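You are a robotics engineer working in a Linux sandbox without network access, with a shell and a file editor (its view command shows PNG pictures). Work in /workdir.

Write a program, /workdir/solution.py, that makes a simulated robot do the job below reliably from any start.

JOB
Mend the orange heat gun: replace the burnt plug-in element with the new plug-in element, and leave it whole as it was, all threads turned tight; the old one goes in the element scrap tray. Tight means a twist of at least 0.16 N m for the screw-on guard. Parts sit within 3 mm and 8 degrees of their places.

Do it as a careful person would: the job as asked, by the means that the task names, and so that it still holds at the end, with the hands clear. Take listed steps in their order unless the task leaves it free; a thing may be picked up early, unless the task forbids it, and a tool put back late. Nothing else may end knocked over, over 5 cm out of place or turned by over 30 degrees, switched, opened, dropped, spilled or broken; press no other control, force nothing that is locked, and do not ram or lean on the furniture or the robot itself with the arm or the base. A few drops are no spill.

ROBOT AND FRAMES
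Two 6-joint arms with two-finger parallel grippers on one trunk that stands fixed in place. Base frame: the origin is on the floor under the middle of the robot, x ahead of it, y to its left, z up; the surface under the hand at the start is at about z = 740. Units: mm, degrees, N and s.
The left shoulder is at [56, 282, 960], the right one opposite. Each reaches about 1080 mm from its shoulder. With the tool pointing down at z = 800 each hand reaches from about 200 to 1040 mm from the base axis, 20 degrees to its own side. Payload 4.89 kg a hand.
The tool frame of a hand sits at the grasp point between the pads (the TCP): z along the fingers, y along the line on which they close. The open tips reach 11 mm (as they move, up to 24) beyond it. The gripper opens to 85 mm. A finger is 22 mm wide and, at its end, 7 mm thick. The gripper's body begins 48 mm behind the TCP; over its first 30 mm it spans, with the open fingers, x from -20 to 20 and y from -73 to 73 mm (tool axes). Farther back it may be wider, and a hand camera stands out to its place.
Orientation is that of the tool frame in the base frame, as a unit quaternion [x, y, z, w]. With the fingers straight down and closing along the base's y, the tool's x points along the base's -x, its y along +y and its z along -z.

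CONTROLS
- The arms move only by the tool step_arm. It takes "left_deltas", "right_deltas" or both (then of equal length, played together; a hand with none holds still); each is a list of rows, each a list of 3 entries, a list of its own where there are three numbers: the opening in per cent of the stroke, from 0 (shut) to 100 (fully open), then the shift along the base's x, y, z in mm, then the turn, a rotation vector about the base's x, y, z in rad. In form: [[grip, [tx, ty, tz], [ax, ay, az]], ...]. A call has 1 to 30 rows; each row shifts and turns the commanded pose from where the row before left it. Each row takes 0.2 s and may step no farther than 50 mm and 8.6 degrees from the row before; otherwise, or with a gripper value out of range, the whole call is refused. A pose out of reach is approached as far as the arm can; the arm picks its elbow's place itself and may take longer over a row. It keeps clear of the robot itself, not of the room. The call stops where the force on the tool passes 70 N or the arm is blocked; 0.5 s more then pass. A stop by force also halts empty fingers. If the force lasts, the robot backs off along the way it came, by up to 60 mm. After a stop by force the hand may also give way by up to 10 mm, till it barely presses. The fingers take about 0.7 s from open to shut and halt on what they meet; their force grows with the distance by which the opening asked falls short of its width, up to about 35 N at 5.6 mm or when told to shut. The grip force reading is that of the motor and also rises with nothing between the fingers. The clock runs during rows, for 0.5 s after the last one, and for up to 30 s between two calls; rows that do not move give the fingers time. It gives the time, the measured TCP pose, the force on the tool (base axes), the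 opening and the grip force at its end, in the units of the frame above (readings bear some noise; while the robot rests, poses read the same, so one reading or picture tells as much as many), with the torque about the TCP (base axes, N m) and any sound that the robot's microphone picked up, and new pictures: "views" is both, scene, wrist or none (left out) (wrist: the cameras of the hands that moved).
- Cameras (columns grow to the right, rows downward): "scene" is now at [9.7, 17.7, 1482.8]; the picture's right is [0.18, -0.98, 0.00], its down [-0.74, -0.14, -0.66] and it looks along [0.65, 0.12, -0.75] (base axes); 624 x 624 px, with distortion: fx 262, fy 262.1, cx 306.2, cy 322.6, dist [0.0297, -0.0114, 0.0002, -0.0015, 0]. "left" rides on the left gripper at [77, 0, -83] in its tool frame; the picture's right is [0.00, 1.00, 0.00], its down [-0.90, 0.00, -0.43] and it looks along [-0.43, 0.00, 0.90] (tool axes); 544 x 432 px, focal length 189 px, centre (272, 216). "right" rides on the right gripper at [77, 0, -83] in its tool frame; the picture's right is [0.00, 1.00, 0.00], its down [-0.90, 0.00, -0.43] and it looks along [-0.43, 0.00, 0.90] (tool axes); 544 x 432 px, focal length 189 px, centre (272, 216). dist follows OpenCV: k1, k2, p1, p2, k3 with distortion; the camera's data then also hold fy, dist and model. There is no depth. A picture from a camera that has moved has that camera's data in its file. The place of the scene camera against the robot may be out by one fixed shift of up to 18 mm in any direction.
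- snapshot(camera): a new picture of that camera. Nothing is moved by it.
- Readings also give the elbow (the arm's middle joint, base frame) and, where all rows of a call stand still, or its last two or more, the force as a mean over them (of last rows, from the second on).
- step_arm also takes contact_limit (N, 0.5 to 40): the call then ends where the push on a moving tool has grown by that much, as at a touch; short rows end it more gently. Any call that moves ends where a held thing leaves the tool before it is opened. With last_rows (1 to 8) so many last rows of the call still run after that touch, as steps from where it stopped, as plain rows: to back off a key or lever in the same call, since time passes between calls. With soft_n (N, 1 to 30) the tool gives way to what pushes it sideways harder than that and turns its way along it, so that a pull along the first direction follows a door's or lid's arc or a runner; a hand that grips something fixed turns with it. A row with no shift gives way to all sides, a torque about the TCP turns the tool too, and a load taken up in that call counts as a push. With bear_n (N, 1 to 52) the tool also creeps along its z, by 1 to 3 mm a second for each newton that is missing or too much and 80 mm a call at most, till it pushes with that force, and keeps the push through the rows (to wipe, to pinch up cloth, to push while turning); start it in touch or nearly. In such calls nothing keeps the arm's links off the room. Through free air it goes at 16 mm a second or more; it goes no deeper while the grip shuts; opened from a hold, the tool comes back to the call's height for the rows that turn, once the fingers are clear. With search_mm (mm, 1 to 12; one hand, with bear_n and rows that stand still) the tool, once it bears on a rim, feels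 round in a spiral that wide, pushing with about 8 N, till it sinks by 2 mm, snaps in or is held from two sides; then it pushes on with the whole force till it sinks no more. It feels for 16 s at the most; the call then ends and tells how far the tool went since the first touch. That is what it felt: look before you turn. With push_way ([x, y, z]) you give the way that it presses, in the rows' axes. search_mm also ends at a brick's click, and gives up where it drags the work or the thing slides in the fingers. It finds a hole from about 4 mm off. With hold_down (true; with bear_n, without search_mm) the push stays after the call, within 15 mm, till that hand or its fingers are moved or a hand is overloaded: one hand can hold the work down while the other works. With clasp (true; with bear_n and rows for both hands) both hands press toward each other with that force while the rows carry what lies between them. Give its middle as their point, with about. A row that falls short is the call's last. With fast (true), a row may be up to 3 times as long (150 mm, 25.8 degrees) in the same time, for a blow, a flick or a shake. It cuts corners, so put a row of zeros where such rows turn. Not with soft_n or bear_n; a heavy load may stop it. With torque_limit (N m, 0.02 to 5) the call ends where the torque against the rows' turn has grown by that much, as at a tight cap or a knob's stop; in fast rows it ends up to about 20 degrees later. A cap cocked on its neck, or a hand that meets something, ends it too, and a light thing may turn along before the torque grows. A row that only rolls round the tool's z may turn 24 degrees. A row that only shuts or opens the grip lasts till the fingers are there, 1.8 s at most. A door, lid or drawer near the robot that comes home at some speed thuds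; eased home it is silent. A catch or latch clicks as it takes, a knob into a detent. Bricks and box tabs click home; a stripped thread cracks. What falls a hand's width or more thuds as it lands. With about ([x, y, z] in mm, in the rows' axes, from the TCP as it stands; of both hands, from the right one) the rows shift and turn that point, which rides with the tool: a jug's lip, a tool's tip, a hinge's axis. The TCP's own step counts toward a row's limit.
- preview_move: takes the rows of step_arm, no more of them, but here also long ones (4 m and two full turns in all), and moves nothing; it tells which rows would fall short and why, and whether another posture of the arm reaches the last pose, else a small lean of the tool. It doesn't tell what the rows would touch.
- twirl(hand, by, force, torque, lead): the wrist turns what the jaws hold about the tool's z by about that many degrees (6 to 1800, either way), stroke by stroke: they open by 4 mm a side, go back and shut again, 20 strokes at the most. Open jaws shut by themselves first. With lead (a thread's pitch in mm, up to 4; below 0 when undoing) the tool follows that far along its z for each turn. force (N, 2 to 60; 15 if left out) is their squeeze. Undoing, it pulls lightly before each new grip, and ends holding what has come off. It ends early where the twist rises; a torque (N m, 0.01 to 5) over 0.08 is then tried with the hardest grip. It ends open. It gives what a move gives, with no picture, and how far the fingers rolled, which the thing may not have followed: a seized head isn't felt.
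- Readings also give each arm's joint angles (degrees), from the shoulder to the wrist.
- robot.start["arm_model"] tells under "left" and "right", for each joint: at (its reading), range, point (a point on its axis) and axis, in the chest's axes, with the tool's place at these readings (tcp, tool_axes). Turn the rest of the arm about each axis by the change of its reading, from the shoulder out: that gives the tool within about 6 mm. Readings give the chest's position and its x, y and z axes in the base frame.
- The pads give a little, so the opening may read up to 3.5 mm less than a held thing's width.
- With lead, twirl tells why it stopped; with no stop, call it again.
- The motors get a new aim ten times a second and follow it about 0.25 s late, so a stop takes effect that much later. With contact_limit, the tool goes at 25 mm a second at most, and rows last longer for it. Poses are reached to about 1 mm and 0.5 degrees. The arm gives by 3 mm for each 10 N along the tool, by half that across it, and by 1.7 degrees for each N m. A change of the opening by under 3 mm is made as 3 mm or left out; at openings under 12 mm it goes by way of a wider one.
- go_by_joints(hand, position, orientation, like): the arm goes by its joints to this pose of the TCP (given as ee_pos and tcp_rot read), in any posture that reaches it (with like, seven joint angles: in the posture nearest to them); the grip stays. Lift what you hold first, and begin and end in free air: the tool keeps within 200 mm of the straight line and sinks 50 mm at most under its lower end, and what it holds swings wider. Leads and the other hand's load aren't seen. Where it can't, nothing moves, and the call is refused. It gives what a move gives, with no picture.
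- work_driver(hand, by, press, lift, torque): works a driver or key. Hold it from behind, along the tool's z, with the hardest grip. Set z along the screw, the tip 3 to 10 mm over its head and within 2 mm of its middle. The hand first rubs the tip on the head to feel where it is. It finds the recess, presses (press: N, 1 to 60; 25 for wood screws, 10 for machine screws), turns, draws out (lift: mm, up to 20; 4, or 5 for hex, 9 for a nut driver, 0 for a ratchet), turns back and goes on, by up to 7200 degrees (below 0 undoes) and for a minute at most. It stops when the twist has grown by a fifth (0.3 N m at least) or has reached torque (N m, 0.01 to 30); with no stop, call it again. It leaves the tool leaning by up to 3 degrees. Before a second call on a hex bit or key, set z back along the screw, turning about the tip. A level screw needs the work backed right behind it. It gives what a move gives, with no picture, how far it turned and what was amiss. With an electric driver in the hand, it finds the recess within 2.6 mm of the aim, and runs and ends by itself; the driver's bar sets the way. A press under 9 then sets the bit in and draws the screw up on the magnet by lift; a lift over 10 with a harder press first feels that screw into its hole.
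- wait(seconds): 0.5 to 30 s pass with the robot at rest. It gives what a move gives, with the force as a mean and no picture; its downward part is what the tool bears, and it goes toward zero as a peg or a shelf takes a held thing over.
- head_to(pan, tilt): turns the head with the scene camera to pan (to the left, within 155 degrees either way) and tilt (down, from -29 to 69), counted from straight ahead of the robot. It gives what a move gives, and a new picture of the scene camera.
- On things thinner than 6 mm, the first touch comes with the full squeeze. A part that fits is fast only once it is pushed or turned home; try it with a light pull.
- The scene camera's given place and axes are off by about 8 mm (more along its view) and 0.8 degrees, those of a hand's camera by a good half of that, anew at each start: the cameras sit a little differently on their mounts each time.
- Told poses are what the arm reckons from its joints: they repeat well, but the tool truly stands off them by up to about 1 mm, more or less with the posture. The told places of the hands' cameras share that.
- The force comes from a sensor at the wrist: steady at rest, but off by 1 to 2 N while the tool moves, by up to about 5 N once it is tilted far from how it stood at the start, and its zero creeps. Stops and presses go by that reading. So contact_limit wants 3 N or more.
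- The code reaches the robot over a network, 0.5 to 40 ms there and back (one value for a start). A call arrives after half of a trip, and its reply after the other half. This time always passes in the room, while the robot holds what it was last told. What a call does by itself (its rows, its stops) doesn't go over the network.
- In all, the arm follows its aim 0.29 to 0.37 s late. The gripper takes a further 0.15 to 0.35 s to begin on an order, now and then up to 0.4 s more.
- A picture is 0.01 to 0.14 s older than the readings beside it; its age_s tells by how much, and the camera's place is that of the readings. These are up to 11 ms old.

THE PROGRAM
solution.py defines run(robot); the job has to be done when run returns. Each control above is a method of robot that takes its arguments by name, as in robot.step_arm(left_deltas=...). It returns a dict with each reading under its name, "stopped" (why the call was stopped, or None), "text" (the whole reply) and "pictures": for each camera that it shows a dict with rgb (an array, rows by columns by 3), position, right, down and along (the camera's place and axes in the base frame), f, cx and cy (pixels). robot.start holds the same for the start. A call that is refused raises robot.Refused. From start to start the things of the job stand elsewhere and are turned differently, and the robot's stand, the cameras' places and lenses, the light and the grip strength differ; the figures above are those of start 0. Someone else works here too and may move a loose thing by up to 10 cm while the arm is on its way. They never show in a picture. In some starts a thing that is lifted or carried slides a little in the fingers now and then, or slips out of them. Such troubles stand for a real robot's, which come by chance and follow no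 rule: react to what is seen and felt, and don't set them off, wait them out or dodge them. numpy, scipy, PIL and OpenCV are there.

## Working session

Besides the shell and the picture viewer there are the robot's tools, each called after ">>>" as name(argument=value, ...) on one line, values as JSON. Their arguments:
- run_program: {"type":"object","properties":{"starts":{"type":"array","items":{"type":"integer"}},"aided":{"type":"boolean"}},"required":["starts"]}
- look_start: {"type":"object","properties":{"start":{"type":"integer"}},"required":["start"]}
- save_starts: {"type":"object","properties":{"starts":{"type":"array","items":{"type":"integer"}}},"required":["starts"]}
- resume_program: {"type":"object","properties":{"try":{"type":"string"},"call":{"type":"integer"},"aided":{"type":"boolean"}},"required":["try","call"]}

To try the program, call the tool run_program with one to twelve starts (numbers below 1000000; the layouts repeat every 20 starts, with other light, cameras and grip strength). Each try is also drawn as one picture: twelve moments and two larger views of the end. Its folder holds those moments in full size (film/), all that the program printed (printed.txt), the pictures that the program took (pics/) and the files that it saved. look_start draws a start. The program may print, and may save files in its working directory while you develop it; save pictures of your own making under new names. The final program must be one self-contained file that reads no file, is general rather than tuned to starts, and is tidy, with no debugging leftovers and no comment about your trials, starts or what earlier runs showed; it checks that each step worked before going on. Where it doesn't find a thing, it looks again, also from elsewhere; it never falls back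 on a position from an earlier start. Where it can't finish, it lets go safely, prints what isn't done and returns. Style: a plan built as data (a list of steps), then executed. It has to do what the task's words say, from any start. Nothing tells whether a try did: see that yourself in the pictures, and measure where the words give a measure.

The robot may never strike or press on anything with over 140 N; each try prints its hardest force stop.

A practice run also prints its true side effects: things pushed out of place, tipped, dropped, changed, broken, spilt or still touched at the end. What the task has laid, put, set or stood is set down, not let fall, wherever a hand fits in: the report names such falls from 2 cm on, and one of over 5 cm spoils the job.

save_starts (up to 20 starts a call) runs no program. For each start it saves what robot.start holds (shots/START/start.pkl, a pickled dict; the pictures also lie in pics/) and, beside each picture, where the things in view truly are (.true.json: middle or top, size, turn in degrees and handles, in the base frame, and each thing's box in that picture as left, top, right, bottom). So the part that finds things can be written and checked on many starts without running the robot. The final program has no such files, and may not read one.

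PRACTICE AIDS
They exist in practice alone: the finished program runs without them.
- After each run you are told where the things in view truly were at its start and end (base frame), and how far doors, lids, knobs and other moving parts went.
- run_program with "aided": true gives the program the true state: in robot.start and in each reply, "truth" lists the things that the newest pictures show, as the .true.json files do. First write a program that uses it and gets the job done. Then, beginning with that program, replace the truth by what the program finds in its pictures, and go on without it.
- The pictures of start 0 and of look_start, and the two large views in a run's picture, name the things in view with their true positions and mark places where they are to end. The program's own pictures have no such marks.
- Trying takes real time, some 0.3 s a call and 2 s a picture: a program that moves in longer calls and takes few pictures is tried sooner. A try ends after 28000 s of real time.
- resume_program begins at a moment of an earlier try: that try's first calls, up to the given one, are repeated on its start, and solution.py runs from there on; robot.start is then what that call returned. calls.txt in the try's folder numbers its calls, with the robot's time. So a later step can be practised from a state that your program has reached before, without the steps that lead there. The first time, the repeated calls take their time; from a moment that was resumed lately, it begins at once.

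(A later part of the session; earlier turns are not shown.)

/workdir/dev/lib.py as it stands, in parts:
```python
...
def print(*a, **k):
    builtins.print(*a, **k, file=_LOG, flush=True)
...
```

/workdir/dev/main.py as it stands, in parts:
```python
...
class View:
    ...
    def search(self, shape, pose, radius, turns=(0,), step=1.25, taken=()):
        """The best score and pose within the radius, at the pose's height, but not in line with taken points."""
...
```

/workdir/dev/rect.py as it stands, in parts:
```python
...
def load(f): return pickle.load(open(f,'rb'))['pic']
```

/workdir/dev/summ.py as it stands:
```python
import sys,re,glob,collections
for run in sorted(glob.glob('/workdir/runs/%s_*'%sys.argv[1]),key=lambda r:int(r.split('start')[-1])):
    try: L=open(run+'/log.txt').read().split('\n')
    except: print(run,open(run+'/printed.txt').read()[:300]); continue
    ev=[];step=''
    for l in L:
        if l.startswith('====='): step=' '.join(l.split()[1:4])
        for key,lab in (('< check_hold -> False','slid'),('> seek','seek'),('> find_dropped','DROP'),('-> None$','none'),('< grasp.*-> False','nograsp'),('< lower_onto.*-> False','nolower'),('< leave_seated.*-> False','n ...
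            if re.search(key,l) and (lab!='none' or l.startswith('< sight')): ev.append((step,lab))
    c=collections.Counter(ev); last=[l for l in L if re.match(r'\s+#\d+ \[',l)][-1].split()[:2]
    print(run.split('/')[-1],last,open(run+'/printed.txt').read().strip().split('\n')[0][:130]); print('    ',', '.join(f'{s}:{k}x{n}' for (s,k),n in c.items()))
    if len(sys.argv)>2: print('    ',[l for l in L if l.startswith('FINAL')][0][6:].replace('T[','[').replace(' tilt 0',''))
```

```bash
cd /workdir; python3 dev/summ.py 037; awk '/===== unscrew/,0' runs/037_start50/log.txt | cut -c1-330 | grep -v snapshot | head -70
```

```text
037_start46 ['#361', '[640]'] The heat gun is mended.
     
037_start47 ['#364', '[615]'] The heat gun is mended.
     
037_start48 ['#367', '[608]'] The heat gun is mended.
     
037_start49 ['#366', '[626]'] The heat gun is mended.
     
037_start50 ['#141', '[408]'] Could not unscrew the guard: the guard does not come off its thread.
     unscrew the guard:DROPx1
037_start51 ['#415', '[684]'] The heat gun is mended.
     put the tube:slidx1, put the tube:nolowerx1, screw the guard:nonex1, screw the guard:seekx1
037_start52 ['#361', '[609]'] The heat gun is mended.
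     
037_start53 ['#371', '[626]'] The heat gun is mended.
     
037_start54 ['#361', '[618]'] The heat gun is mended.
     
037_start55 ['#364', '[636]'] The heat gun is mended.
     
037_start56 ['#610', '[830]'] Could not put the tube and its sleeve back: the outlet tube does not go onto its seat.
     put the tube:slidx10, put the tube:nolowerx10
037_start57 ['#399', '[643]'] The heat gun is mended.
     plug the new:slidx1, plug the new:nolowerx1
===== unscrew the guard
  #78 [94] r step_ p=[419.9 20.5 1061.6] h=-82.8 z=[-0.0 0.2] j7=-60.1 f=[0.1 -0.1 0.1] w=85.2 e=[-0.4 -0.1 0.2][0.0 0.0 -0.0] 
  #80 [96] r step_ p=[649.0 70.1 1061.2] h=-82.3 z=[-0.1 -0.2] j7=-67.9 f=[0.1 0.2 -0.3] w=85.2 e=[-0.2 -0.2 -0.2][-0.2 0.1 0.1] 
  #81 [98] r step_ p=[649.7 70.4 1018.8] h=-82.3 z=[0.0 -0.2] j7=-67.9 f=[0.4 0.1 0.2] w=85.2 e=[0.5 0.1 0.4][-0.2 -0.0 0.1] 
< sight rim -> [648.6 70.16 980.4 -82.35 0. ] support 1.00
  #83 [100] r step_ p=[649.7 70.5 1019.0] h=97.5 z=[-0.1 0.1] j7=112.1 f=[0.1 0.2 0.1] w=85.2 e=[0.4 0.2 0.5][0.1 0.1 -0.1] 
< sight rim -> [648.49 69.38 980.4 -82.35 0. ] support 1.00
  #85 [103] r step_ p=[649.8 70.5 1019.2] h=-82.5 z=[0.0 -0.2] j7=-67.9 f=[0.1 -0.5 0.0] w=85.2 e=[0.5 0.2 0.7][-0.1 -0.0 -0.1] 
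< measure_on_gun rim -> [648.53 69.76 981.05 -82.35 0. ] 
  #86 [104] r step_ p=[648.6 69.5 964.7] h=-82.5 z=[0.0 -0.2] j7=-67.9 f=[0.5 0.2 0.7] w=85.2 e=[0.1 -0.3 0.3][-0.2 -0.0 -0.1] 
  #87 [106] r step_* p=[648.6 69.5 936.6] h=-82.5 z=[0.0 -0.2] j7=-67.9 f=[0.4 0.1 -0.1] w=85.2 e=[0.1 -0.3 0.2][-0.1 -0.0 -0.1] 
  #88 [107] r step_ p=[648.6 69.5 936.6] h=-82.5 z=[0.0 -0.2] j7=-67.9 f=[0.3 0.0 0.2] w=68.4 e=[0.1 -0.3 0.2][-0.2 -0.0 0.0] 
  #89 [154] r twirl p=[649.7 69.3 940.6] h=-37.8 z=[0.3 0.3] j7=-112.6 f=[0.9 -0.3 -0.4] w=64.3 ## fingers rolled: -405.0 | strokes: 4
  #90 [155] r step_ p=[649.0 69.4 936.6] h=-37.8 z=[-0.1 0.0] j7=-112.5 f=[0.8 -0.5 0.1] w=67.7 e=[0.5 -0.4 0.2][0.0 0.1 -0.0] 
  #91 [204] r twirl p=[649.6 68.9 940.4] h=-173.2 z=[0.1 0.5] j7=22.7 f=[0.2 0.1 0.0] w=64.3 ## fingers rolled: -405.0 | strokes: 4
  #92 [206] r step_ p=[649.1 70.1 936.3] h=-173.2 z=[0.0 0.0] j7=22.9 f=[0.1 -0.4 0.4] w=67.7 e=[0.6 0.3 -0.1][-0.0 0.0 -0.0] 
  #93 [231] r twirl p=[649.8 68.9 943.6] h=-3.3 z=[-0.1 0.0] j7=-147.1 f=[0.8 -0.2 -0.6] w=51.6 ## fingers rolled: -350.0 | strokes: 3 | stopped: it has come off its thread and is still held
  #94 [232] r step_ p=[649.8 68.9 943.3] h=-83.1 z=[0.1 0.1] j7=-67.4 f=[0.7 -0.6 -0.2] w=51.6 e=[0.0 0.0 -0.3][0.1 -0.2 0.2] 
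  #95 [234] r step_* p=[649.8 69.1 938.6] h=-83.0 z=[0.1 0.1] j7=-67.4 f=[1.2 -0.1 1.0] w=51.6 ## stopped in row 1 (right hand): TOUCH
  #96 [235] r step_ p=[648.8 69.6 938.7] h=-83.0 z=[0.1 0.1] j7=-67.3 f=[1.0 -0.3 0.8] w=67.7 e=[-1.0 0.5 0.1][0.0 -0.0 0.0] 
  #97 [236] r step_ p=[648.9 70.3 939.6] h=-82.5 z=[-0.1 -0.4] j7=-67.7 f=[0.2 0.1 -0.1] w=67.7 e=[-0.4 0.4 0.2][-0.4 0.1 -0.1] 
  #98 [239] r step_ p=[648.9 70.5 940.1] h=-82.5 z=[0.2 -0.3] j7=-67.6 f=[2.7 0.0 -0.4] w=51.6 e=[-0.3 0.5 0.6][-0.2 -0.2 -0.1] 
  #99 [241] r step_* p=[648.9 70.3 973.6] h=-82.5 z=[-0.3 -0.2] j7=-67.8 f=[1.1 0.0 -1.0] w=35.6 ## stopped in row 2 (right hand): the held thing left the tool; the commanded pose is now the measured one
> find_dropped guard
  #100 [243] r step_ p=[649.0 70.3 973.5] h=-82.5 z=[-0.3 -0.2] j7=-67.8 f=[1.0 0.1 -0.9] w=85.2 e=[0.1 0.0 -0.1][-0.0 0.0 0.0] 
  #105 [244] r step_ p=[648.8 70.2 1061.4] h=-82.5 z=[-0.3 -0.2] j7=-67.8 f=[0.4 -0.2 -1.0] w=85.2 e=[-0.1 -0.1 -0.0][-0.0 0.0 0.0] 
  #107 [245] r step_ p=[648.9 70.2 1061.3] h=-82.5 z=[-0.3 -0.2] j7=-67.8 f=[0.3 -0.2 -0.8] w=85.2 e=[0.4 0.4 -0.1][-0.2 0.3 -0.1] 
< is_on_gun guard -> True 
< find_dropped guard -> None 
  #110 [247] r step_ p=[648.1 69.8 1018.4] h=-82.5 z=[0.2 0.3] j7=-67.8 f=[0.8 -0.5 0.4] w=85.2 e=[-0.4 0.0 -0.0][0.3 -0.2 -0.1] 
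< sight rim -> [648.56 69.78 980.4 -82.35 0. ] support 1.00
  #112 [249] r step_ p=[649.0 70.0 1018.9] h=97.4 z=[0.0 -0.2] j7=112.3 f=[0.5 0.0 0.2] w=85.2 e=[0.6 0.2 0.5][-0.2 0.0 -0.2] 
< sight rim -> [648.77 69.57 980.4 -82.35 0. ] support 1.00
  #114 [252] r step_ p=[648.9 70.1 1018.8] h=-82.5 z=[-0.2 0.2] j7=-68.0 f=[0.1 -0.4 0.3] w=85.2 e=[0.5 0.3 0.4][0.1 0.2 -0.1] 
< measure_on_gun rim -> [648.69 69.68 980.64 -82.35 0. ] 
  #115 [253] r step_ p=[648.9 69.7 964.6] h=-82.5 z=[-0.2 0.2] j7=-67.9 f=[0.7 -0.2 0.9] w=85.2 e=[0.2 0.0 0.2][0.2 0.2 -0.1] 
  #116 [255] r step_* p=[648.9 69.8 937.1] h=-82.5 z=[-0.2 0.2] j7=-67.9 f=[0.5 0.3 -0.1] w=85.2 e=[0.2 0.1 0.7][0.1 0.1 -0.1] 
  #117 [257] r step_ p=[649.0 69.8 936.7] h=-82.5 z=[-0.2 0.2] j7=-67.9 f=[0.2 0.2 0.0] w=68.4 e=[0.3 0.1 0.3][0.2 0.2 -0.0] 
  #118 [272] r twirl p=[650.7 69.2 937.2] h=-65.9 z=[-0.0 0.2] j7=-84.6 f=[0.6 -0.5 -0.4] w=64.8 ## fingers rolled: -17.0 | strokes: 2 | stopped: it turns too hard, or the strokes slip, at about 1.35 N m
  #119 [274] r step_ p=[648.2 69.5 936.3] h=-65.9 z=[-0.0 0.2] j7=-84.5 f=[1.2 0.4 -0.1] w=67.7 e=[-0.5 -0.2 -0.1][0.2 0.0 0.0] 
  #120 [289] r twirl p=[649.8 70.4 937.1] h=-49.2 z=[-0.1 0.2] j7=-101.2 f=[0.4 -0.5 0.0] w=64.8 ## fingers rolled: -17.0 | strokes: 2 | stopped: it turns too hard, or the strokes slip, at about 1.36 N m
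  #121 [290] r step_ p=[648.6 69.4 936.4] h=-49.2 z=[-0.1 0.2] j7=-101.2 f=[0.5 -0.5 -0.1] w=67.7 e=[-0.1 -0.3 -0.0][0.2 0.1 0.0] 
  #122 [305] r twirl p=[649.0 69.8 936.9] h=-28.2 z=[-0.3 0.2] j7=-122.2 f=[0.5 -0.2 0.2] w=64.8 ## fingers rolled: -22.0 | strokes: 2 | stopped: it turns too hard, or the strokes slip, at about 1.36 N m
  #123 [306] r step_ p=[648.9 69.8 936.9] h=-28.2 z=[0.1 0.1] j7=-122.1 f=[0.3 -0.5 0.1] w=67.7 e=[0.2 0.1 0.5][0.1 -0.1 0.0] 
  #124 [331] r twirl p=[649.3 69.2 937.7] h=175.6 z=[-0.1 -0.1] j7=34.1 f=[0.5 0.0 0.3] w=64.8 ## fingers rolled: -23.0 | strokes: 2 | stopped: it turns too hard, or the strokes slip, at about 1.35 N m
  #125 [333] r step_ p=[649.4 69.4 936.6] h=175.6 z=[-0.1 -0.1] j7=34.1 f=[-0.3 0.3 0.3] w=67.7 e=[0.7 -0.3 0.2][-0.1 0.1 -0.0] 
  #126 [334] r step_ p=[649.4 69.4 936.6] h=175.6 z=[-0.1 -0.1] j7=34.1 f=[0.1 0.1 0.0] w=67.7 e=[0.7 -0.3 0.2][-0.1 0.1 -0.0] 
  #127 [335] r step_ p=[648.5 70.8 936.4] h=175.6 z=[-0.1 -0.1] j7=34.2 f=[-0.1 -0.2 -0.5] w=67.7 e=[-0.2 1.1 -0.0][-0.1 0.1 -0.0] 
  #128 [350] r twirl p=[648.8 68.9 937.0] h=-162.1 z=[-0.1 -0.2] j7=11.7 f=[0.4 0.3 0.1] w=64.8 ## fingers rolled: -23.0 | strokes: 2 | stopped: it turns too hard, or the strokes slip, at about 1.36 N m
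  #129 [351] r step_ p=[648.7 69.5 936.4] h=-162.1 z=[-0.1 -0.2] j7=11.7 f=[0.3 0.4 0.2] w=67.7 e=[0.0 -0.2 -0.0][-0.2 0.1 -0.0] 
  #130 [366] r twirl p=[649.6 68.5 937.2] h=-138.9 z=[0.1 -0.2] j7=-11.5 f=[-0.1 0.1 -0.2] w=64.8 ## fingers rolled: -23.0 | strokes: 2 | stopped: it turns too hard, or the strokes slip, at about 1.36 N m
  #131 [367] r step_ p=[648.6 69.9 936.0] h=-138.9 z=[0.1 -0.2] j7=-11.4 f=[0.3 -0.2 -0.4] w=67.7 e=[-0.1 0.2 -0.4][-0.2 -0.1 -0.0] 
  #132 [382] r twirl p=[649.8 69.0 936.7] h=-116.8 z=[0.0 -0.3] j7=-33.5 f=[0.2 -0.2 -0.1] w=64.8 ## fingers rolled: -23.0 | strokes: 2 | stopped: it turns too hard, or the strokes slip, at about 1.35 N m
  #133 [384] r step_ p=[649.1 70.1 936.8] h=-116.8 z=[0.0 -0.3] j7=-33.4 f=[0.7 -0.6 0.1] w=67.7 e=[0.4 0.4 0.4][-0.3 -0.0 -0.0] 
  #134 [398] r twirl p=[650.4 69.2 937.4] h=-93.9 z=[0.1 -0.1] j7=-56.5 f=[0.4 0.1 -0.4] w=64.8 ## fingers rolled: -23.0 | strokes: 2 | stopped: it turns too hard, or the strokes slip, at about 1.36 N m
  #135 [400] r step_ p=[650.3 69.2 937.4] h=-93.9 z=[0.1 -0.1] j7=-56.5 f=[0.6 -0.2 -0.5] w=85.2 e=[-0.1 0.0 0.0][0.0 0.0 0.0] 
  #137 [402] r step_ p=[650.4 69.1 1062.0] h=-93.9 z=[0.1 -0.1] j7=-56.5 f=[-0.3 -0.7 -0.6] w=85.2 e=[0.0 -0.1 0.6][0.0 0.0 0.0] 
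  #139 [404] r step_ p=[499.2 -130.6 1121.3] h=-82.4 z=[-0.0 0.2] j7=-79.0 f=[0.6 -0.1 -0.2] w=85.2 e=[-0.0 0.1 -0.1][0.2 0.0 -0.0] 
  #140 [406] l step_ p=[649.5 139.9 815.4] h=89.8 z=[0.2 -28.9] j7=-87.1 f=[-1.2 -0.3 -0.4] w=72.0 
  #141 [408] l step_ p=[649.0 215.1 944.8] h=89.9 z=[0.4 -28.8] j7=-95.6 f=[-1.3 -1.5 -1.0] w=72.0 
FINAL        lean 0 jaw [0.8]
```

```bash
cd /workdir; awk '/===== put the tube/,0' runs/037_start56/log.txt | grep -E "fit_in_hand|check_hold|lower_onto|step_\*|set_down .*->" | cut -c1-200 | head -70
```

```text
  #242 [394] r step_* p=[536.6 -175.4 816.1] h=-82.3 z=[-1.6 11.8] j7=-90.7 f=[-0.8 0.1 0.9] w=60.5 e=[0.4 -0.1 -0.5][0.0 0.0 0.2] 
< fit_in_hand view -> [ 537.76 -174.68 841. -82.27 0.21]  expected [ 537.75 -175.1 841.6 -82.27 -0.13] bias 0.00 support 0.90
> lower_onto outlet tube [703.29 169.41 983.6 -82.49 0. ]
< fit_in_hand view -> [ 704.24 166.89 1082.11 -82.83 0.48]  expected [ 703.48 169.27 1081.3 -82.83 -0.05] bias [-0.05 0.41 -0.6 0. 0.34] support 0.85
< check_hold -> False  expected [ 703.48 169.27 1081.3 -82.83 -0.05] bias [-0.05 0.41 -0.6 0. 0.34]
< lower_onto outlet tube -> False 
  #258 [413] r step_* p=[535.9 -176.6 816.5] h=-82.3 z=[-1.5 11.8] j7=-90.8 f=[-0.7 -0.8 1.8] w=35.7 ## stopped in row 2 (right hand): TOUCH
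< set_down [ 537.38 -176.08 841.6 -82.49 0. ] -> True
  #281 [440] r step_* p=[536.0 -176.1 816.6] h=-82.3 z=[-1.7 11.9] j7=-91.0 f=[-0.9 0.0 1.0] w=60.5 e=[0.4 0.1 0.0][0.1 0.1 0.2] 
< fit_in_hand view -> [ 536.85 -175.63 841.15 -82.41 0.1 ]  expected [ 537.22 -175.95 841.6 -82.41 0.21] bias 0.00 support 0.90
> lower_onto outlet tube [703.3 169.57 983.6 -82.49 0. ]
< fit_in_hand view -> [ 703. 165.04 1081.79 -82.85 -0.02]  expected [ 702.42 169.63 1080.7 -82.85 -0.3 ] bias [-0.21 0.34 -0.45 0. -0.1 ] support 0.17
< check_hold -> False  expected [ 702.42 169.63 1080.7 -82.85 -0.3 ] bias [-0.21 0.34 -0.45 0. -0.1 ]
< lower_onto outlet tube -> False 
  #297 [459] r step_* p=[536.2 -176.2 821.3] h=-82.4 z=[-1.6 11.8] j7=-90.7 f=[-0.6 -0.2 1.2] w=35.3 ## stopped in row 2 (right hand): TOUCH
< set_down [ 537.38 -176.08 841.6 -82.49 0. ] -> True
  #318 [484] r step_* p=[536.3 -177.8 817.1] h=-82.2 z=[-1.4 11.9] j7=-91.0 f=[-0.8 -0.1 1.2] w=60.5 e=[-0.1 -0.6 0.5][0.1 -0.2 0.2] 
< fit_in_hand view -> [ 537.1 -176.45 841.08 -82.36 0.25]  expected [ 536.98 -177.13 841.6 -82.36 -0.06] bias 0.00 support 0.92
> lower_onto outlet tube [703.26 169.58 983.6 -82.49 0. ]
< fit_in_hand view -> [ 703.94 167.44 1082.5 -82.49 0.38]  expected [ 703.29 169.9 1081.49 -82.49 -0.04] bias [-0.05 0.65 -0.52 0. 0.31] support 0.82
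< check_hold -> False  expected [ 703.29 169.9 1081.49 -82.49 -0.04] bias [-0.05 0.65 -0.52 0. 0.31]
< lower_onto outlet tube -> False 
  #334 [504] r step_* p=[536.5 -176.6 816.9] h=-82.5 z=[-1.6 11.8] j7=-90.6 f=[-0.7 -0.3 2.2] w=35.3 ## stopped in row 2 (right hand): TOUCH
< set_down [ 537.38 -176.08 841.6 -82.49 0. ] -> True
  #355 [528] r step_* p=[536.1 -176.2 816.4] h=-82.5 z=[-1.6 11.8] j7=-90.5 f=[-0.6 0.2 1.1] w=60.5 e=[-0.1 -0.2 -0.2][0.0 0.0 -0.0] 
< fit_in_hand view -> [ 537.08 -175.42 841.11 -82.5 0.27]  expected [ 537.39 -175.79 841.6 -82.5 0.04] bias 0.00 support 0.88
> lower_onto outlet tube [702.92 169.58 983.6 -82.49 0. ]
< fit_in_hand view -> [ 704.09 166.61 1083.22 -82.56 0.06]  expected [ 703.33 169.26 1082.29 -82.56 -0.1 ] bias [-0.18 0.39 -0.49 0. 0.24] support 0.85
< check_hold -> False  expected [ 703.33 169.26 1082.29 -82.56 -0.1 ] bias [-0.18 0.39 -0.49 0. 0.24]
< lower_onto outlet tube -> False 
  #371 [548] r step_* p=[536.0 -176.5 816.6] h=-82.6 z=[-1.4 11.9] j7=-90.5 f=[-0.5 0.2 1.8] w=35.3 ## stopped in row 2 (right hand): TOUCH
< set_down [ 537.38 -176.08 841.6 -82.49 0. ] -> True
  #392 [572] r step_* p=[535.4 -175.8 816.5] h=-82.4 z=[-1.7 11.8] j7=-90.6 f=[-1.0 0.6 1.0] w=60.5 e=[-0.7 0.1 -0.1][-0.0 0.1 0.1] 
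< fit_in_hand view -> [ 537.55 -175.28 841.09 -82.4 0.41]  expected [ 537.73 -175.71 841.6 -82.4 -0.03] bias 0.00 support 0.90
> lower_onto outlet tube [702.96 169.45 983.6 -82.49 0. ]
< fit_in_hand view -> [ 704.1 166.41 1082.43 -82.4 0.11]  expected [ 703.21 169.97 1081.4 -82.4 -0.03] bias [-0.06 0.45 -0.51 0. 0.44] support 0.82
< check_hold -> False  expected [ 703.21 169.97 1081.4 -82.4 -0.03] bias [-0.06 0.45 -0.51 0. 0.44]
< lower_onto outlet tube -> False 
  #408 [592] r step_* p=[536.4 -176.4 816.8] h=-82.4 z=[-1.7 11.8] j7=-90.7 f=[-0.6 -0.4 2.2] w=35.3 ## stopped in row 2 (right hand): TOUCH
< set_down [ 537.38 -176.08 841.6 -82.49 0. ] -> True
  #429 [617] r step_* p=[536.8 -176.8 816.5] h=-82.2 z=[-1.9 11.7] j7=-91.0 f=[-0.8 0.4 1.3] w=60.5 e=[0.2 0.1 -0.1][-0.1 0.3 0.3] 
< fit_in_hand view -> [ 537.64 -175.85 840.9 -82.16 0.12]  expected [ 537.95 -176.73 841.6 -82.16 -0.12] bias 0.00 support 0.92
> lower_onto outlet tube [702.58 169.7 983.6 -82.49 0. ]
< fit_in_hand view -> [ 703.82 167.37 1083.02 -82.58 0.2 ]  expected [ 702.86 170.25 1081.9 -82.58 0.12] bias [-0.31 0.88 -0.7 0. 0.23] support 0.82
< check_hold -> False  expected [ 702.86 170.25 1081.9 -82.58 0.12] bias [-0.31 0.88 -0.7 0. 0.23]
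< lower_onto outlet tube -> False 
  #445 [636] r step_* p=[536.9 -176.5 816.5] h=-82.6 z=[-1.5 11.8] j7=-90.5 f=[-0.6 0.1 1.4] w=35.3 ## stopped in row 2 (right hand): TOUCH
< set_down [ 537.38 -176.08 841.6 -82.49 0. ] -> True
  #468 [662] r step_* p=[536.9 -176.3 816.7] h=-82.5 z=[-1.4 11.9] j7=-90.6 f=[-0.7 0.7 0.6] w=60.5 e=[-0.4 0.3 0.1][0.0 -0.1 -0.0] 
< fit_in_hand view -> [ 537.59 -175.56 840.93 -82.48 0.5 ]  expected [ 537.97 -176.47 841.6 -82.48 0.05] bias 0.00 support 0.92
> lower_onto outlet tube [702.56 169.53 983.6 -82.49 0. ]
< fit_in_hand view -> [ 703.82 166.72 1082.37 -82.48 0.16]  expected [ 702.97 169.22 1081.4 -82.48 0.05] bias [-0.38 0.91 -0.67 0. 0.45] support 0.83
< check_hold -> False  expected [ 702.97 169.22 1081.4 -82.48 0.05] bias [-0.38 0.91 -0.67 0. 0.45]
< lower_onto outlet tube -> False 
  #484 [682] r step_* p=[537.4 -175.8 816.8] h=-82.4 z=[-1.4 11.7] j7=-90.5 f=[-0.5 0.3 2.2] w=35.3 ## stopped in row 2 (right hand): TOUCH
< set_down [ 537.38 -176.08 841.6 -82.49 0. ] -> True
  #506 [707] r step_* p=[538.1 -176.4 816.4] h=-82.4 z=[-1.6 11.8] j7=-90.7 f=[-0.6 0.2 0.7] w=60.5 e=[0.6 -0.5 -0.2][0.0 0.0 0.1] 
< fit_in_hand view -> [ 537.62 -174.87 840.98 -82.41 0.15]  expected [ 537.75 -175.83 841.6 -82.41 0.04] bias 0.00 support 0.90
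> lower_onto outlet tube [702.34 169.45 983.6 -82.49 0. ]
< fit_in_hand view -> [ 703.09 166.9 1082.86 -82.41 0.02]  expected [ 701.95 169.87 1081.6 -82.41 0.04] bias [-0.13 0.96 -0.62 0. 0.1 ] support 0.83
< check_hold -> False  expected [ 701.95 169.87 1081.6 -82.41 0.04] bias [-0.13 0.96 -0.62 0. 0.1 ]
< lower_onto outlet tube -> False 
  #524 [728] r step_* p=[536.2 -176.2 816.9] h=-82.4 z=[-1.6 11.8] j7=-90.6 f=[-0.8 -0.4 2.5] w=35.3 ## stopped in row 2 (right hand): TOUCH
< set_down [ 537.38 -176.08 841.6 -82.49 0. ] -> True
  #545 [753] r step_* p=[536.5 -176.2 816.5] h=-82.3 z=[-1.6 12.0] j7=-90.8 f=[-1.0 0.5 0.6] w=60.5 e=[-0.1 -0.1 -0.1][0.2 0.0 0.2] 
< fit_in_hand view -> [ 537.35 -175.2 841.01 -82.25 0.2 ]  expected [ 537.55 -176.01 841.6 -82.25 -0.12] bias 0.00 support 0.92
> lower_onto outlet tube [702.23 169.4 983.6 -82.49 0. ]
< fit_in_hand view -> [ 703.06 166.93 1082.88 -82.83 0.11]  expected [ 702.25 169.74 1081.4 -82.83 -0.05] bias [-0.21 0.81 -0.59 0. 0.32] support 0.83
< check_hold -> False  expected [ 702.25 169.74 1081.4 -82.83 -0.05] bias [-0.21 0.81 -0.59 0. 0.32]
< lower_onto outlet tube -> False 
```

```bash
cd /workdir; grep -n -B1 "fit_in_hand" runs/037_start56/log.txt | grep snapshot | awk '{print $2}' | tr '\n' ' '; echo; cat dev/mont.py; cat dev/replay.py | head -40
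```

```text
#58 #124 #149 #200 #245 #252 #284 #291 #321 #328 #358 #365 #395 #402 #432 #439 #471 #478 #511 #518 #548 #555 #587 #594 
import sys,cv2,numpy as np
# usage: mont.py out cols scale [crop x0,y0,x1,y1|-] files...
out,cols,sc,crop=sys.argv[1],int(sys.argv[2]),float(sys.argv[3]),sys.argv[4]
ims=[]
for f in sys.argv[5:]:
    im=cv2.imread(f)
    if crop!='-':
        x0,y0,x1,y1=map(int,crop.split(',')); im=im[y0:y1,x0:x1]
    im=cv2.resize(im,None,fx=sc,fy=sc,interpolation=cv2.INTER_CUBIC if sc>=1 else cv2.INTER_AREA)
    lab=f.replace('runs/','').replace('.png','').replace('/pics','').replace('/files','')
    cv2.putText(im,lab[-34:],(3,14),0,0.45,(0,255,255),1)
    ims.append(im)
h=max(i.shape[0] for i in ims); w=max(i.shape[1] for i in ims)
ims=[cv2.copyMakeBorder(i,0,h-i.shape[0],0,w-i.shape[1],0) for i in ims]
while len(ims)%cols: ims.append(np.zeros_like(ims[0]))
cv2.imwrite(out,np.vstack([np.hstack(ims[i:i+cols]) for i in range(0,len(ims),cols)]))
import re,glob,sys,pickle,cv2,numpy as np,importlib
sys.path.insert(0,'/workdir/dev'); import main as M
np.set_printoptions(suppress=True,precision=2,linewidth=200)
def view(run,n):
    m=pickle.load(open(f'{run}/v{n:03d}.pkl','rb')); m['pic']['rgb']=cv2.imread(f'{run}/v{n:03d}.png')[:,:,::-1].copy()
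    return M.View(m['pic'],m['mount']),m
def sights(run,shape):
    last=None;step='';out=[]
    for l in open(f'{run}/log.txt'):
        if l.startswith('====='): step=l[6:].strip()
        k=re.match(r'\s+#(\d+) snap',l)
        if k: n=int(k[1])
        k=re.match(r'< sight (\w+) -> (None|\[.*?\])',l)
        if k and k[1]==shape:
            if k[2]!='None': last=np.array(k[2][1:-1].split(),float)
            if last is not None: out.append((step,n,last.copy(),k[2]!='None'))
    return out
```

```bash
cd /workdir; r=runs/037_start56; python3 dev/mont.py pics/m56.png 3 2.2 172,60,372,260 $r/v245.png $r/v252.png $r/v291.png $r/v328.png $r/v358.png $r/v365.png
```

```text
(no output)
```

View /workdir/pics/m56.png

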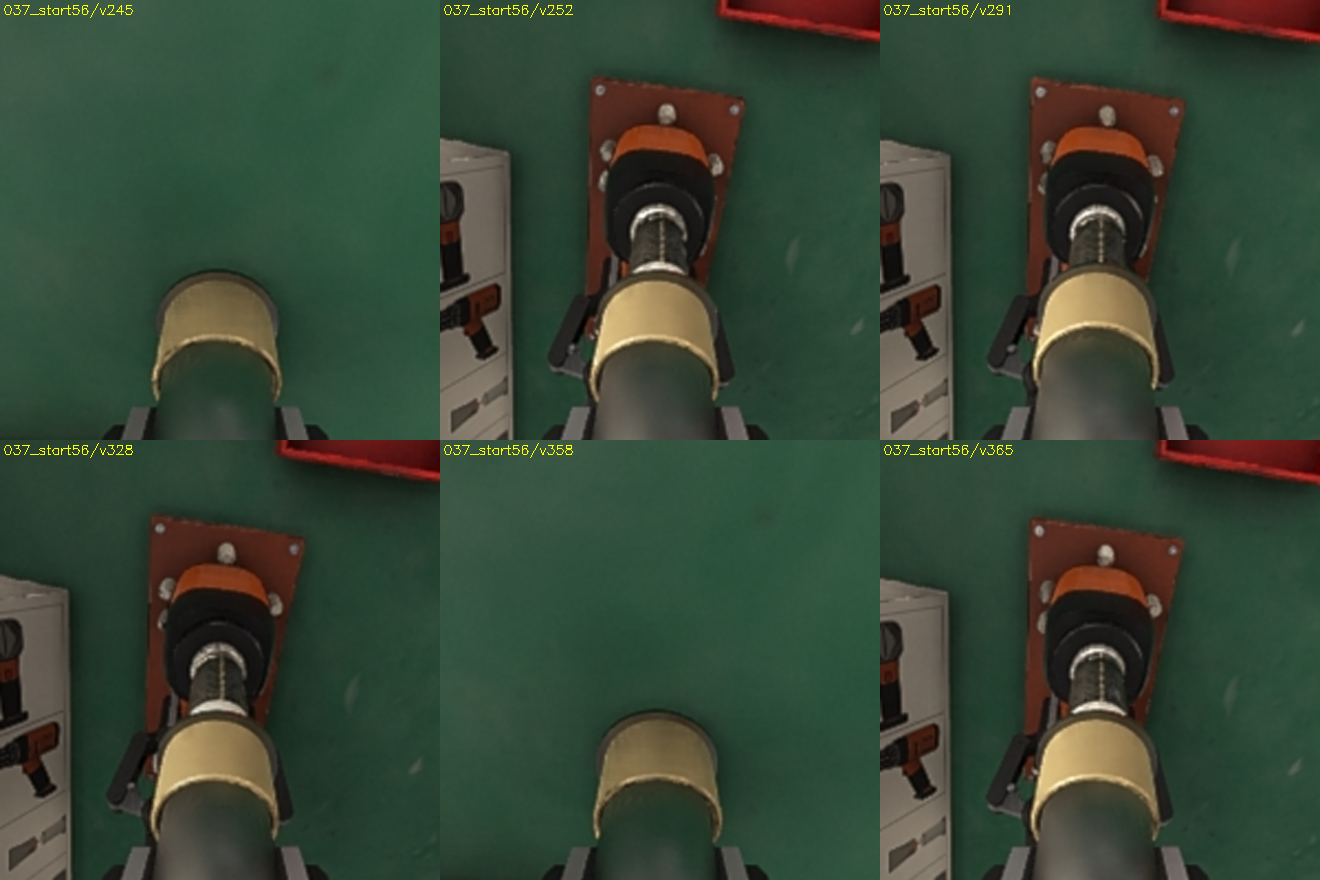

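```bash
cd /workdir; r=runs/037_start56; python3 dev/mont.py pics/m56.png 3 2.6 192,170,352,370 $r/v245.png $r/v252.png $r/v291.png $r/v358.png $r/v365.png $r/v402.png
```

```text
(no output)
```

View /workdir/pics/m56.png

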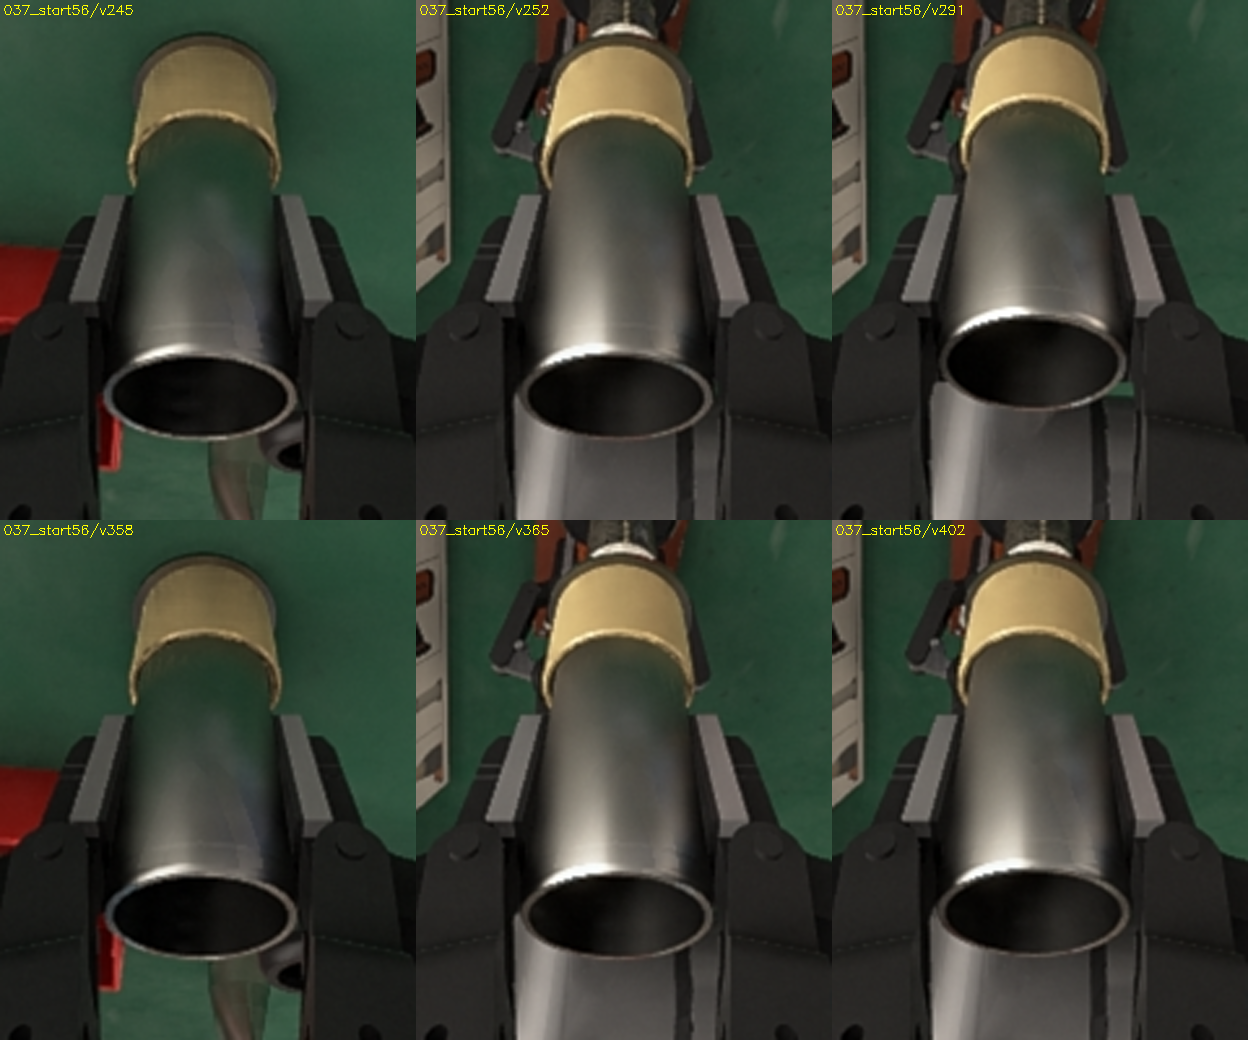

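```bash
cd /workdir; cat > dev/t17.py <<'EOF'
import glob,re,pickle,numpy as np
np.set_printoptions(suppress=True,precision=2,linewidth=200)
rows=[]
for f in sorted(glob.glob('/workdir/runs/0[23]*/log.txt')):
    L=open(f).read().split('\n'); run=f.split('/')[-2]; part=None
    for i,l in enumerate(L):
        if l.startswith('> lower_onto'): part=l.split()[2]
        if l.startswith('< check_hold') and L[i-1].startswith('< fit_in_hand'):
            k=re.match(r'\s+#(\d+) snap',L[i-2]); 
            m=re.search(r'-> \[(.*?)\].*expected \[(.*?)\] bias \[(.*?)\] support ([\d.]+)',L[i-1])
            if not m or not k: continue
            s,e,b=[np.array(x.split(),float) for x in m.groups()[:3]]
            pic=pickle.load(open(f.replace('log.txt','v%03d.pkl'%int(k[1])),'rb'))['pic']
            d=s-e-b; ray=e[:3]-np.array(pic['position']); ray/=np.linalg.norm(ray)
            out=next((x for x in L[i:] if x.startswith('< lower_onto')),'')
            rows.append((part,run,'True' in l.split()[3],round(float(np.linalg.norm(np.cross(d[:3],ray))),2),round(float(d[:3]@ray),2),round(float(d[4]),2),float(m[4]),'True' in out))
for part in ('outlet','guard'):
    ok=np.array([r[3:7] for r in rows if r[0]==part and r[2]]); print(part,len(ok),'passed: max perp',ok[:,0].max(),'along',ok[:,1].min(),ok[:,1].max(),'tilt',np.abs(ok[:,2]).max(),'support',ok[:,3].min())
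    for r in rows:
        if r[0]==part and (not r[2] or not r[7] or r[3]>0.8): print('  ',r)
EOF
python3 dev/t17.py
```

```text
outlet 44 passed: max perp 1.17 along -1.1 1.28 tilt 2.3 support 0.75
   ('outlet', '026_start13', True, 1.17, 1.28, -0.29, 1.0, True)
   ('outlet', '027_start2', False, 3.44, 2.44, 19.06, 0.48, False)
   ('outlet', '034_start0', False, 2.94, 2.27, 10.39, 0.45, False)
   ('outlet', '035_start18', False, 2.05, 2.05, 4.99, 0.62, False)
   ('outlet', '035_start2', False, 0.8, 1.17, -2.06, 0.27, False)
   ('outlet', '035_start2', True, 0.45, 0.1, 0.08, 0.95, False)
   ('outlet', '036_start45', False, 1.37, -0.95, -11.42, 0.38, False)
   ('outlet', '036_start45', False, 5.61, 0.49, 8.0, 0.48, False)
   ('outlet', '037_start51', False, 3.46, 2.97, 0.93, 0.82, False)
   ('outlet', '037_start56', False, 0.48, -3.19, 0.19, 0.85, False)
   ('outlet', '037_start56', False, 0.63, -5.19, 0.38, 0.17, False)
   ('outlet', '037_start56', False, 0.31, -3.52, 0.11, 0.82, False)
   ('outlet', '037_start56', False, 0.53, -3.44, -0.08, 0.85, False)
   ('outlet', '037_start56', False, 0.46, -4.38, -0.3, 0.82, False)
   ('outlet', '037_start56', False, 0.77, -4.3, -0.15, 0.82, False)
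   ('outlet', '037_start56', False, 0.76, -3.91, -0.34, 0.83, False)
   ('outlet', '037_start56', False, 0.73, -4.48, -0.12, 0.83, False)
   ('outlet', '037_start56', False, 0.68, -4.24, -0.16, 0.83, False)
   ('outlet', '037_start56', False, 0.19, -3.51, -0.14, 0.8, False)
guard 44 passed: max perp 2.2 along -2.18 2.46 tilt 2.13 support 0.62
   ('guard', '024_start1', True, 1.39, 2.46, 0.18, 0.81, True)
   ('guard', '026_start2', True, 0.38, 0.23, 0.35, 0.83, False)
   ('guard', '026_start2', True, 0.28, 0.07, -0.42, 0.77, False)
   ('guard', '026_start2', False, 0.87, -0.29, 3.68, 0.31, False)
   ('guard', '026_start2', False, 1.14, -4.57, -0.12, 0.47, False)
   ('guard', '026_start4', True, 0.76, -0.1, -0.29, 0.77, False)
   ('guard', '026_start4', False, 1.27, -8.23, 3.04, 0.34, False)
   ('guard', '026_start4', False, 4.54, 15.26, -2.59, 0.75, False)
   ('guard', '034_start0', False, 1.64, 3.68, 10.79, 0.45, False)
   ('guard', '036_start42', False, 2.36, -3.03, -0.5, 0.8, False)
   ('guard', '037_start49', True, 2.2, -2.18, -0.05, 0.83, True)
```

```bash
cd /workdir; sed -n 97,120p runs/037_start50/calls.txt; cat > solution.py <<'EOF'
import numpy as np
def show(tag,r):
    t=[(o['name'][:14],o['centre'],o['foot_top_z'],o['yaw'],o['tilt']) for o in r.get('truth') or [] if 'centre' in o and any(k in o['name'] for k in('guard','tube'))]
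    print(tag,r['right_ee_pos'],r['right_wrist_force'],r['right_torque'],r['right_width'],r['stopped'],r.get('heard'),t)
def run(robot):
    r=robot.wait(seconds=0.5); show('start',r)
    print([o for o in r.get('truth') or [] if 'centre' not in o][:5])
    r=robot.step_arm(right_deltas=[[80,[0,0,3],[0,0,0]]]*1); show('up',r)
    r=robot.step_arm(right_deltas=[[0,[0,0,0],[0,0,0]]]*2); show('shut',r)
    for i in range(8):
        r=robot.step_arm(right_deltas=[[0,[0,0,1.5],[0,0,0]],[0,[0,0,0],[0,0,0]]]); show('pull',r)
        if r['right_wrist_force'][2]<-25: break
EOF
```

```text
97 236.5 s step_arm
98 238.9 s step_arm
99 240.9 s step_arm
100 242.8 s step_arm
101 242.8 s preview_move
102 242.8 s preview_move
103 242.8 s preview_move
104 242.8 s preview_move
105 244.3 s step_arm
106 244.3 s preview_move
107 245.4 s step_arm
108 245.5 s snapshot
109 245.5 s preview_move
110 246.8 s step_arm
111 246.8 s snapshot
112 249.4 s step_arm
113 249.4 s snapshot
114 251.9 s step_arm
115 253.2 s step_arm
116 255.1 s step_arm
117 256.9 s step_arm
118 271.8 s twirl
119 273.6 s step_arm
120 288.6 s twirl
```

>>> resume_program(try="037_start50", call=117, aided=true)

```text
start 50: the program ran to its end; ended at 270 s after 11 calls; force stops 0; side effects: rg body is still touched; rg guard is still touched; picture: runs/038_start50/film.png
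truly, at the start (base frame, mm): flanged outlet tube middle [650.0, 70.0, 931.0], turned -90.0 degrees; new plug-in element middle [730.0, -100.0, 788.0], turned -90.0 degrees; screw-on guard middle [650.0, 70.0, 899.0], turned -90.0 degrees; wide nozzle middle [650.0, 70.0, 991.0], turned -90.0 degrees; element scrap tray top [634.0, -241.0, 744.0], turned -117.0 degrees; element scrap tray middle [634.0, -241.0, 757.0], turned -117.0 degrees
truly, at the end (base frame, mm): flanged outlet tube middle [649.0, 69.0, 931.0], turned -90.0 degrees; new plug-in element middle [730.0, -100.0, 788.0], turned -90.0 degrees; screw-on guard middle [649.0, 69.0, 917.0], turned -89.0 degrees; wide nozzle middle [420.0, 20.0, 769.0], turned -91.0 degrees; burnt plug-in element middle [650.0, 69.0, 917.0], turned -90.0 degrees; element scrap tray top [634.0, -241.0, 744.0], turned -117.0 degrees; stripped gun body middle [650.0, 134.0, 815.0], turned -90.0 degrees; hot end leaflet middle [845.0, 410.0, 873.0], turned -80.0 degrees; element scrap tray middle [634.0, -241.0, 757.0], turned -117.0 degrees
start [648.9, 69.9, 936.7] [0.5, 0.1, 0.2] [-0.02, 0.06, 0.02] 68.4 None None [('flanged outlet', [649.0, 69.0, 931.0], [882.0, 980.0], -90.0, 0), ('screw-on guard', [650.0, 69.0, 906.0], [878.0, 933.0], -89.0, 0)]
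[{'name': 'element scrap tray', 'top': [634.0, -241.0, 744.0], 'size': [138.0, 108.0], 'yaw': -117.0}]
up [648.8, 69.8, 939.6] [0.6, 0.1, -0.2] [-0.03, 0.08, 0.0] 68.4 None None [('flanged outlet', [649.0, 69.0, 931.0], [882.0, 980.0], -90.0, 0), ('screw-on guard', [650.0, 69.0, 906.0], [878.0, 933.0], -89.0, 0)]
shut [648.9, 70.2, 940.2] [3.5, -0.7, 2.6] [-0.01, 0.09, 0.0] 51.6 None None [('flanged outlet', [649.0, 69.0, 931.0], [882.0, 980.0], -90.0, 0), ('screw-on guard', [649.0, 69.0, 906.0], [878.0, 933.0], -89.0, 0)]
pull [649.2, 70.2, 940.2] [2.5, 0.0, -2.1] [-0.01, 0.1, -0.01] 51.6 None None [('flanged outlet', [649.0, 69.0, 931.0], [882.0, 980.0], -90.0, 0), ('screw-on guard', [649.0, 69.0, 906.0], [878.0, 933.0], -89.0, 0)]
pull [649.1, 70.0, 942.3] [0.4, 0.2, 0.0] [-0.04, 0.05, 0.0] 51.6 None None [('flanged outlet', [649.0, 69.0, 931.0], [882.0, 980.0], -90.0, 0), ('screw-on guard', [649.0, 69.0, 908.0], [880.0, 935.0], -89.0, 0)]
pull [649.2, 70.1, 944.1] [0.3, -0.3, -0.6] [0.04, 0.05, 0.0] 51.6 None None [('flanged outlet', [649.0, 69.0, 931.0], [882.0, 980.0], -90.0, 0), ('screw-on guard', [649.0, 69.0, 909.0], [882.0, 937.0], -89.0, 0)]
pull [648.7, 69.8, 945.6] [0.4, -0.4, -1.1] [0.05, 0.06, 0.0] 51.6 None None [('flanged outlet', [649.0, 69.0, 931.0], [882.0, 980.0], -90.0, 0), ('screw-on guard', [649.0, 69.0, 911.0], [883.0, 938.0], -89.0, 0)]
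pull [648.8, 70.0, 947.0] [0.4, -0.5, -1.4] [0.06, 0.05, 0.0] 51.6 None None [('flanged outlet', [649.0, 69.0, 931.0], [882.0, 980.0], -90.0, 0), ('screw-on guard', [649.0, 69.0, 912.0], [885.0, 940.0], -89.0, 0)]
pull [648.8, 70.0, 948.4] [0.8, -0.2, -1.4] [0.02, 0.11, 0.0] 51.6 None None [('flanged outlet', [649.0, 69.0, 931.0], [882.0, 980.0], -90.0, 0), ('screw-on guard', [649.0, 69.0, 914.0], [886.0, 941.0], -89.0, 0)]
pull [648.9, 69.9, 949.7] [0.9, 0.1, -1.2] [-0.02, 0.13, -0.01] 51.6 None None [('flanged outlet', [649.0, 69.0, 931.0], [882.0, 980.0], -90.0, 0), ('screw-on guard', [649.0, 69.0, 915.0], [888.0, 943.0], -89.0, 0)]
pull [649.0, 69.9, 951.7] [0.5, 0.7, -1.2] [-0.11, 0.06, -0.02] 51.6 None None [('flanged outlet', [649.0, 69.0, 931.0], [882.0, 980.0], -90.0, 0), ('screw-on guard', [649.0, 69.0, 917.0], [890.0, 945.0], -89.0, 0)]
```

```bash
cd /workdir; python3 - <<'EOF'
import glob,re
for f in sorted(glob.glob('runs/0*/log.txt')):
    step='';prev=''
    for l in open(f):
        if l.startswith('====='): step=l[6:].strip()
        if 'left the tool' in l or 'too hard' in l and '037_start50' not in f:
            print(f.split('/')[1],step,'|',re.search(r'p=\[.*?\]',prev)[0],'->',re.search(r'p=\[.*?\]',l)[0],l.split('##')[1][:70].strip())
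        if re.match(r'\s+#\d+ \[\d+\] r',l): prev=l
EOF
grep -l "left the tool" runs/0*/printed.txt; ls runs | wc -l
```

```text
runs/018_start8/printed.txt
98Traceback (most recent call last):
  File "<stdin>", line 7, in <module>
TypeError: 'NoneType' object is not subscriptable
```

```bash
cd /workdir; python3 - <<'EOF'
import glob,re
for f in sorted(glob.glob('runs/0*/log.txt')):
    step='';prev='';part=''
    for l in open(f):
        if l.startswith('====='): step=l[6:].strip()
        p=re.search(r'p=\[.*?\]',l)
        if 'left the tool' in l or 'too hard' in l and '037_start50' not in f:
            print(f.split('/')[1],step,'|',prev,'->',p and p[0],l.split('##')[-1][:70].strip())
        if p: prev=p[0]
EOF
grep -B3 -A3 "left the tool" runs/018_start8/printed.txt | cut -c1-200
```

```text
018_start8  | p=[646.4 171.4 964.9] -> p=[648.8 170.5 1050.5] stopped in row 11 (right hand): the held thing left the tool; the com
026_start15 put the nozzle down | p=[650.2 141.2 817.5] -> p=[650.3 71.1 1065.9] stopped in row 3 (right hand): the held thing left the tool; the comm
027_start15 pull the nozzle off | p=[650.9 140.8 816.8] -> p=[651.4 70.4 1064.9] stopped in row 3 (right hand): the held thing left the tool; the comm
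027_start15 put the tube and its sleeve back | p=[510.5 126.5 825.0] -> p=[510.7 126.4 864.8] stopped in row 3 (right hand): the held thing left the tool; the comm
027_start18 push the nozzle on | p=[430.5 39.3 805.7] -> p=[430.8 39.4 1048.9] heard: thud | stopped in row 8 (right hand): the held thing left the
027_start2 push the nozzle on | p=[426.0 -35.1 766.8] -> p=[425.6 -35.2 808.1] stopped in row 3 (right hand): the held thing left the tool; the comm
033_start0 pull the nozzle off | p=[371.2 74.3 890.4] -> p=[370.6 74.1 800.9] stopped in row 4 (right hand): the held thing left the tool; the comm
034_start0 lift the tube and its sleeve off | p=[367.9 -252.9 767.8] -> p=[367.0 -253.0 891.3] stopped in row 5 (right hand): the held thing left the tool; the comm
035_start18 unscrew the guard | p=[652.4 119.2 939.7] -> p=[652.4 119.4 1031.5] stopped in row 4 (right hand): the held thing left the tool; the comm
036_start45 put the tube and its sleeve back | p=[445.5 -156.1 853.7] -> p=[445.8 -156.2 1000.3] stopped in row 5 (right hand): the held thing left the tool; the comm
037_start50 unscrew the guard | p=[648.9 70.5 940.1] -> p=[648.9 70.3 973.6] stopped in row 2 (right hand): the held thing left the tool; the comm
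LOST stopped in row 11 (right hand): the held thing left the tool; the commanded pose is now the measured one
```

```bash
cd /workdir; for r in 026_start15 027_start15 027_start18 027_start2; do echo "== $r"; grep -A14 -m1 "left the tool" runs/$r/log.txt | grep -E "^<|^>|heard" | cut -c1-190; tail -2 runs/$r/printed.txt | cut -c1-120; grep FINAL runs/$r/log.txt | cut -c1-100; done
```

```text
== 026_start15
< free_spot nozzle -> [420.19 21.01 800.57 -82.44 0. ] T[nozzle [650, 70, 1003] top 1032 yaw -92 tilt 0]
> set_down [420.19 21.01 800.57 -82.44 0. ]
While letting go: the nozzle is no longer in the hand
Not done: put the nozzle down; unscrew the guard; put the guard down; lift the tube and its sleeve off; put the tube dow
FINAL T[nozzle [650, 70, 1003] top 1032 yaw -92 tilt 0] T[guard [651, 70, 899] top 927 yaw -90 tilt 
== 027_start15
> find_dropped nozzle
> seek slot [651.3 70.4 799.88 -82.6 0. ] 130
< sight slot -> None
< sight slot -> None
Could not put the tube and its sleeve back: the outlet tube cannot be gripped.
Not done: put the tube and its sleeve back; screw the guard on tight; push the nozzle on; let go of the gun; check the g
FINAL T[nozzle [418, 54, 769] top 798 yaw -86 tilt 0] T[guard [494, -304, 767] top 795 yaw -7 tilt 0
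== 027_start18
  #276 [586] r step_ p=[430.8 39.4 1048.9] h=-83.2 z=[0.0 -0.2] j7=-58.7 f=[0.5 -0.1 -0.7] w=0.0 ## heard: thud | stopped in row 8 (right hand): the held thing left the tool; the commanded p
> find_dropped nozzle
> seek slot [430.9 39.4 798.83 -82.41 0. ] 130
< sight slot -> None
< sight slot -> None
Could not push the nozzle on: the nozzle has fallen and is not to be seen standing.
Not done: push the nozzle on; let go of the gun; check the gun; take the hands away.
FINAL T[nozzle [539, -38, 754] top 785 yaw 31 tilt 114] T[guard [651, 120, 899] top 927 yaw -3 tilt 
== 027_start2
> find_dropped nozzle
> seek slot [425.5 -35.2 799.82 -82.51 0. ] 130
< sight slot -> [425.5 -22.29 799.82 -74.36 0. ] support 0.93
< seek slot -> [425.5 -22.29 799.82 -74.36 0. ]
< find_dropped nozzle -> None T[nozzle [424, -23, 769] top 798 yaw -82 tilt 0]
The heat gun is mended.
FINAL T[nozzle [601, 120, 991] top 1020 yaw -87 tilt 0] T[guard [601, 120, 900] top 927 yaw 1 tilt 0
```

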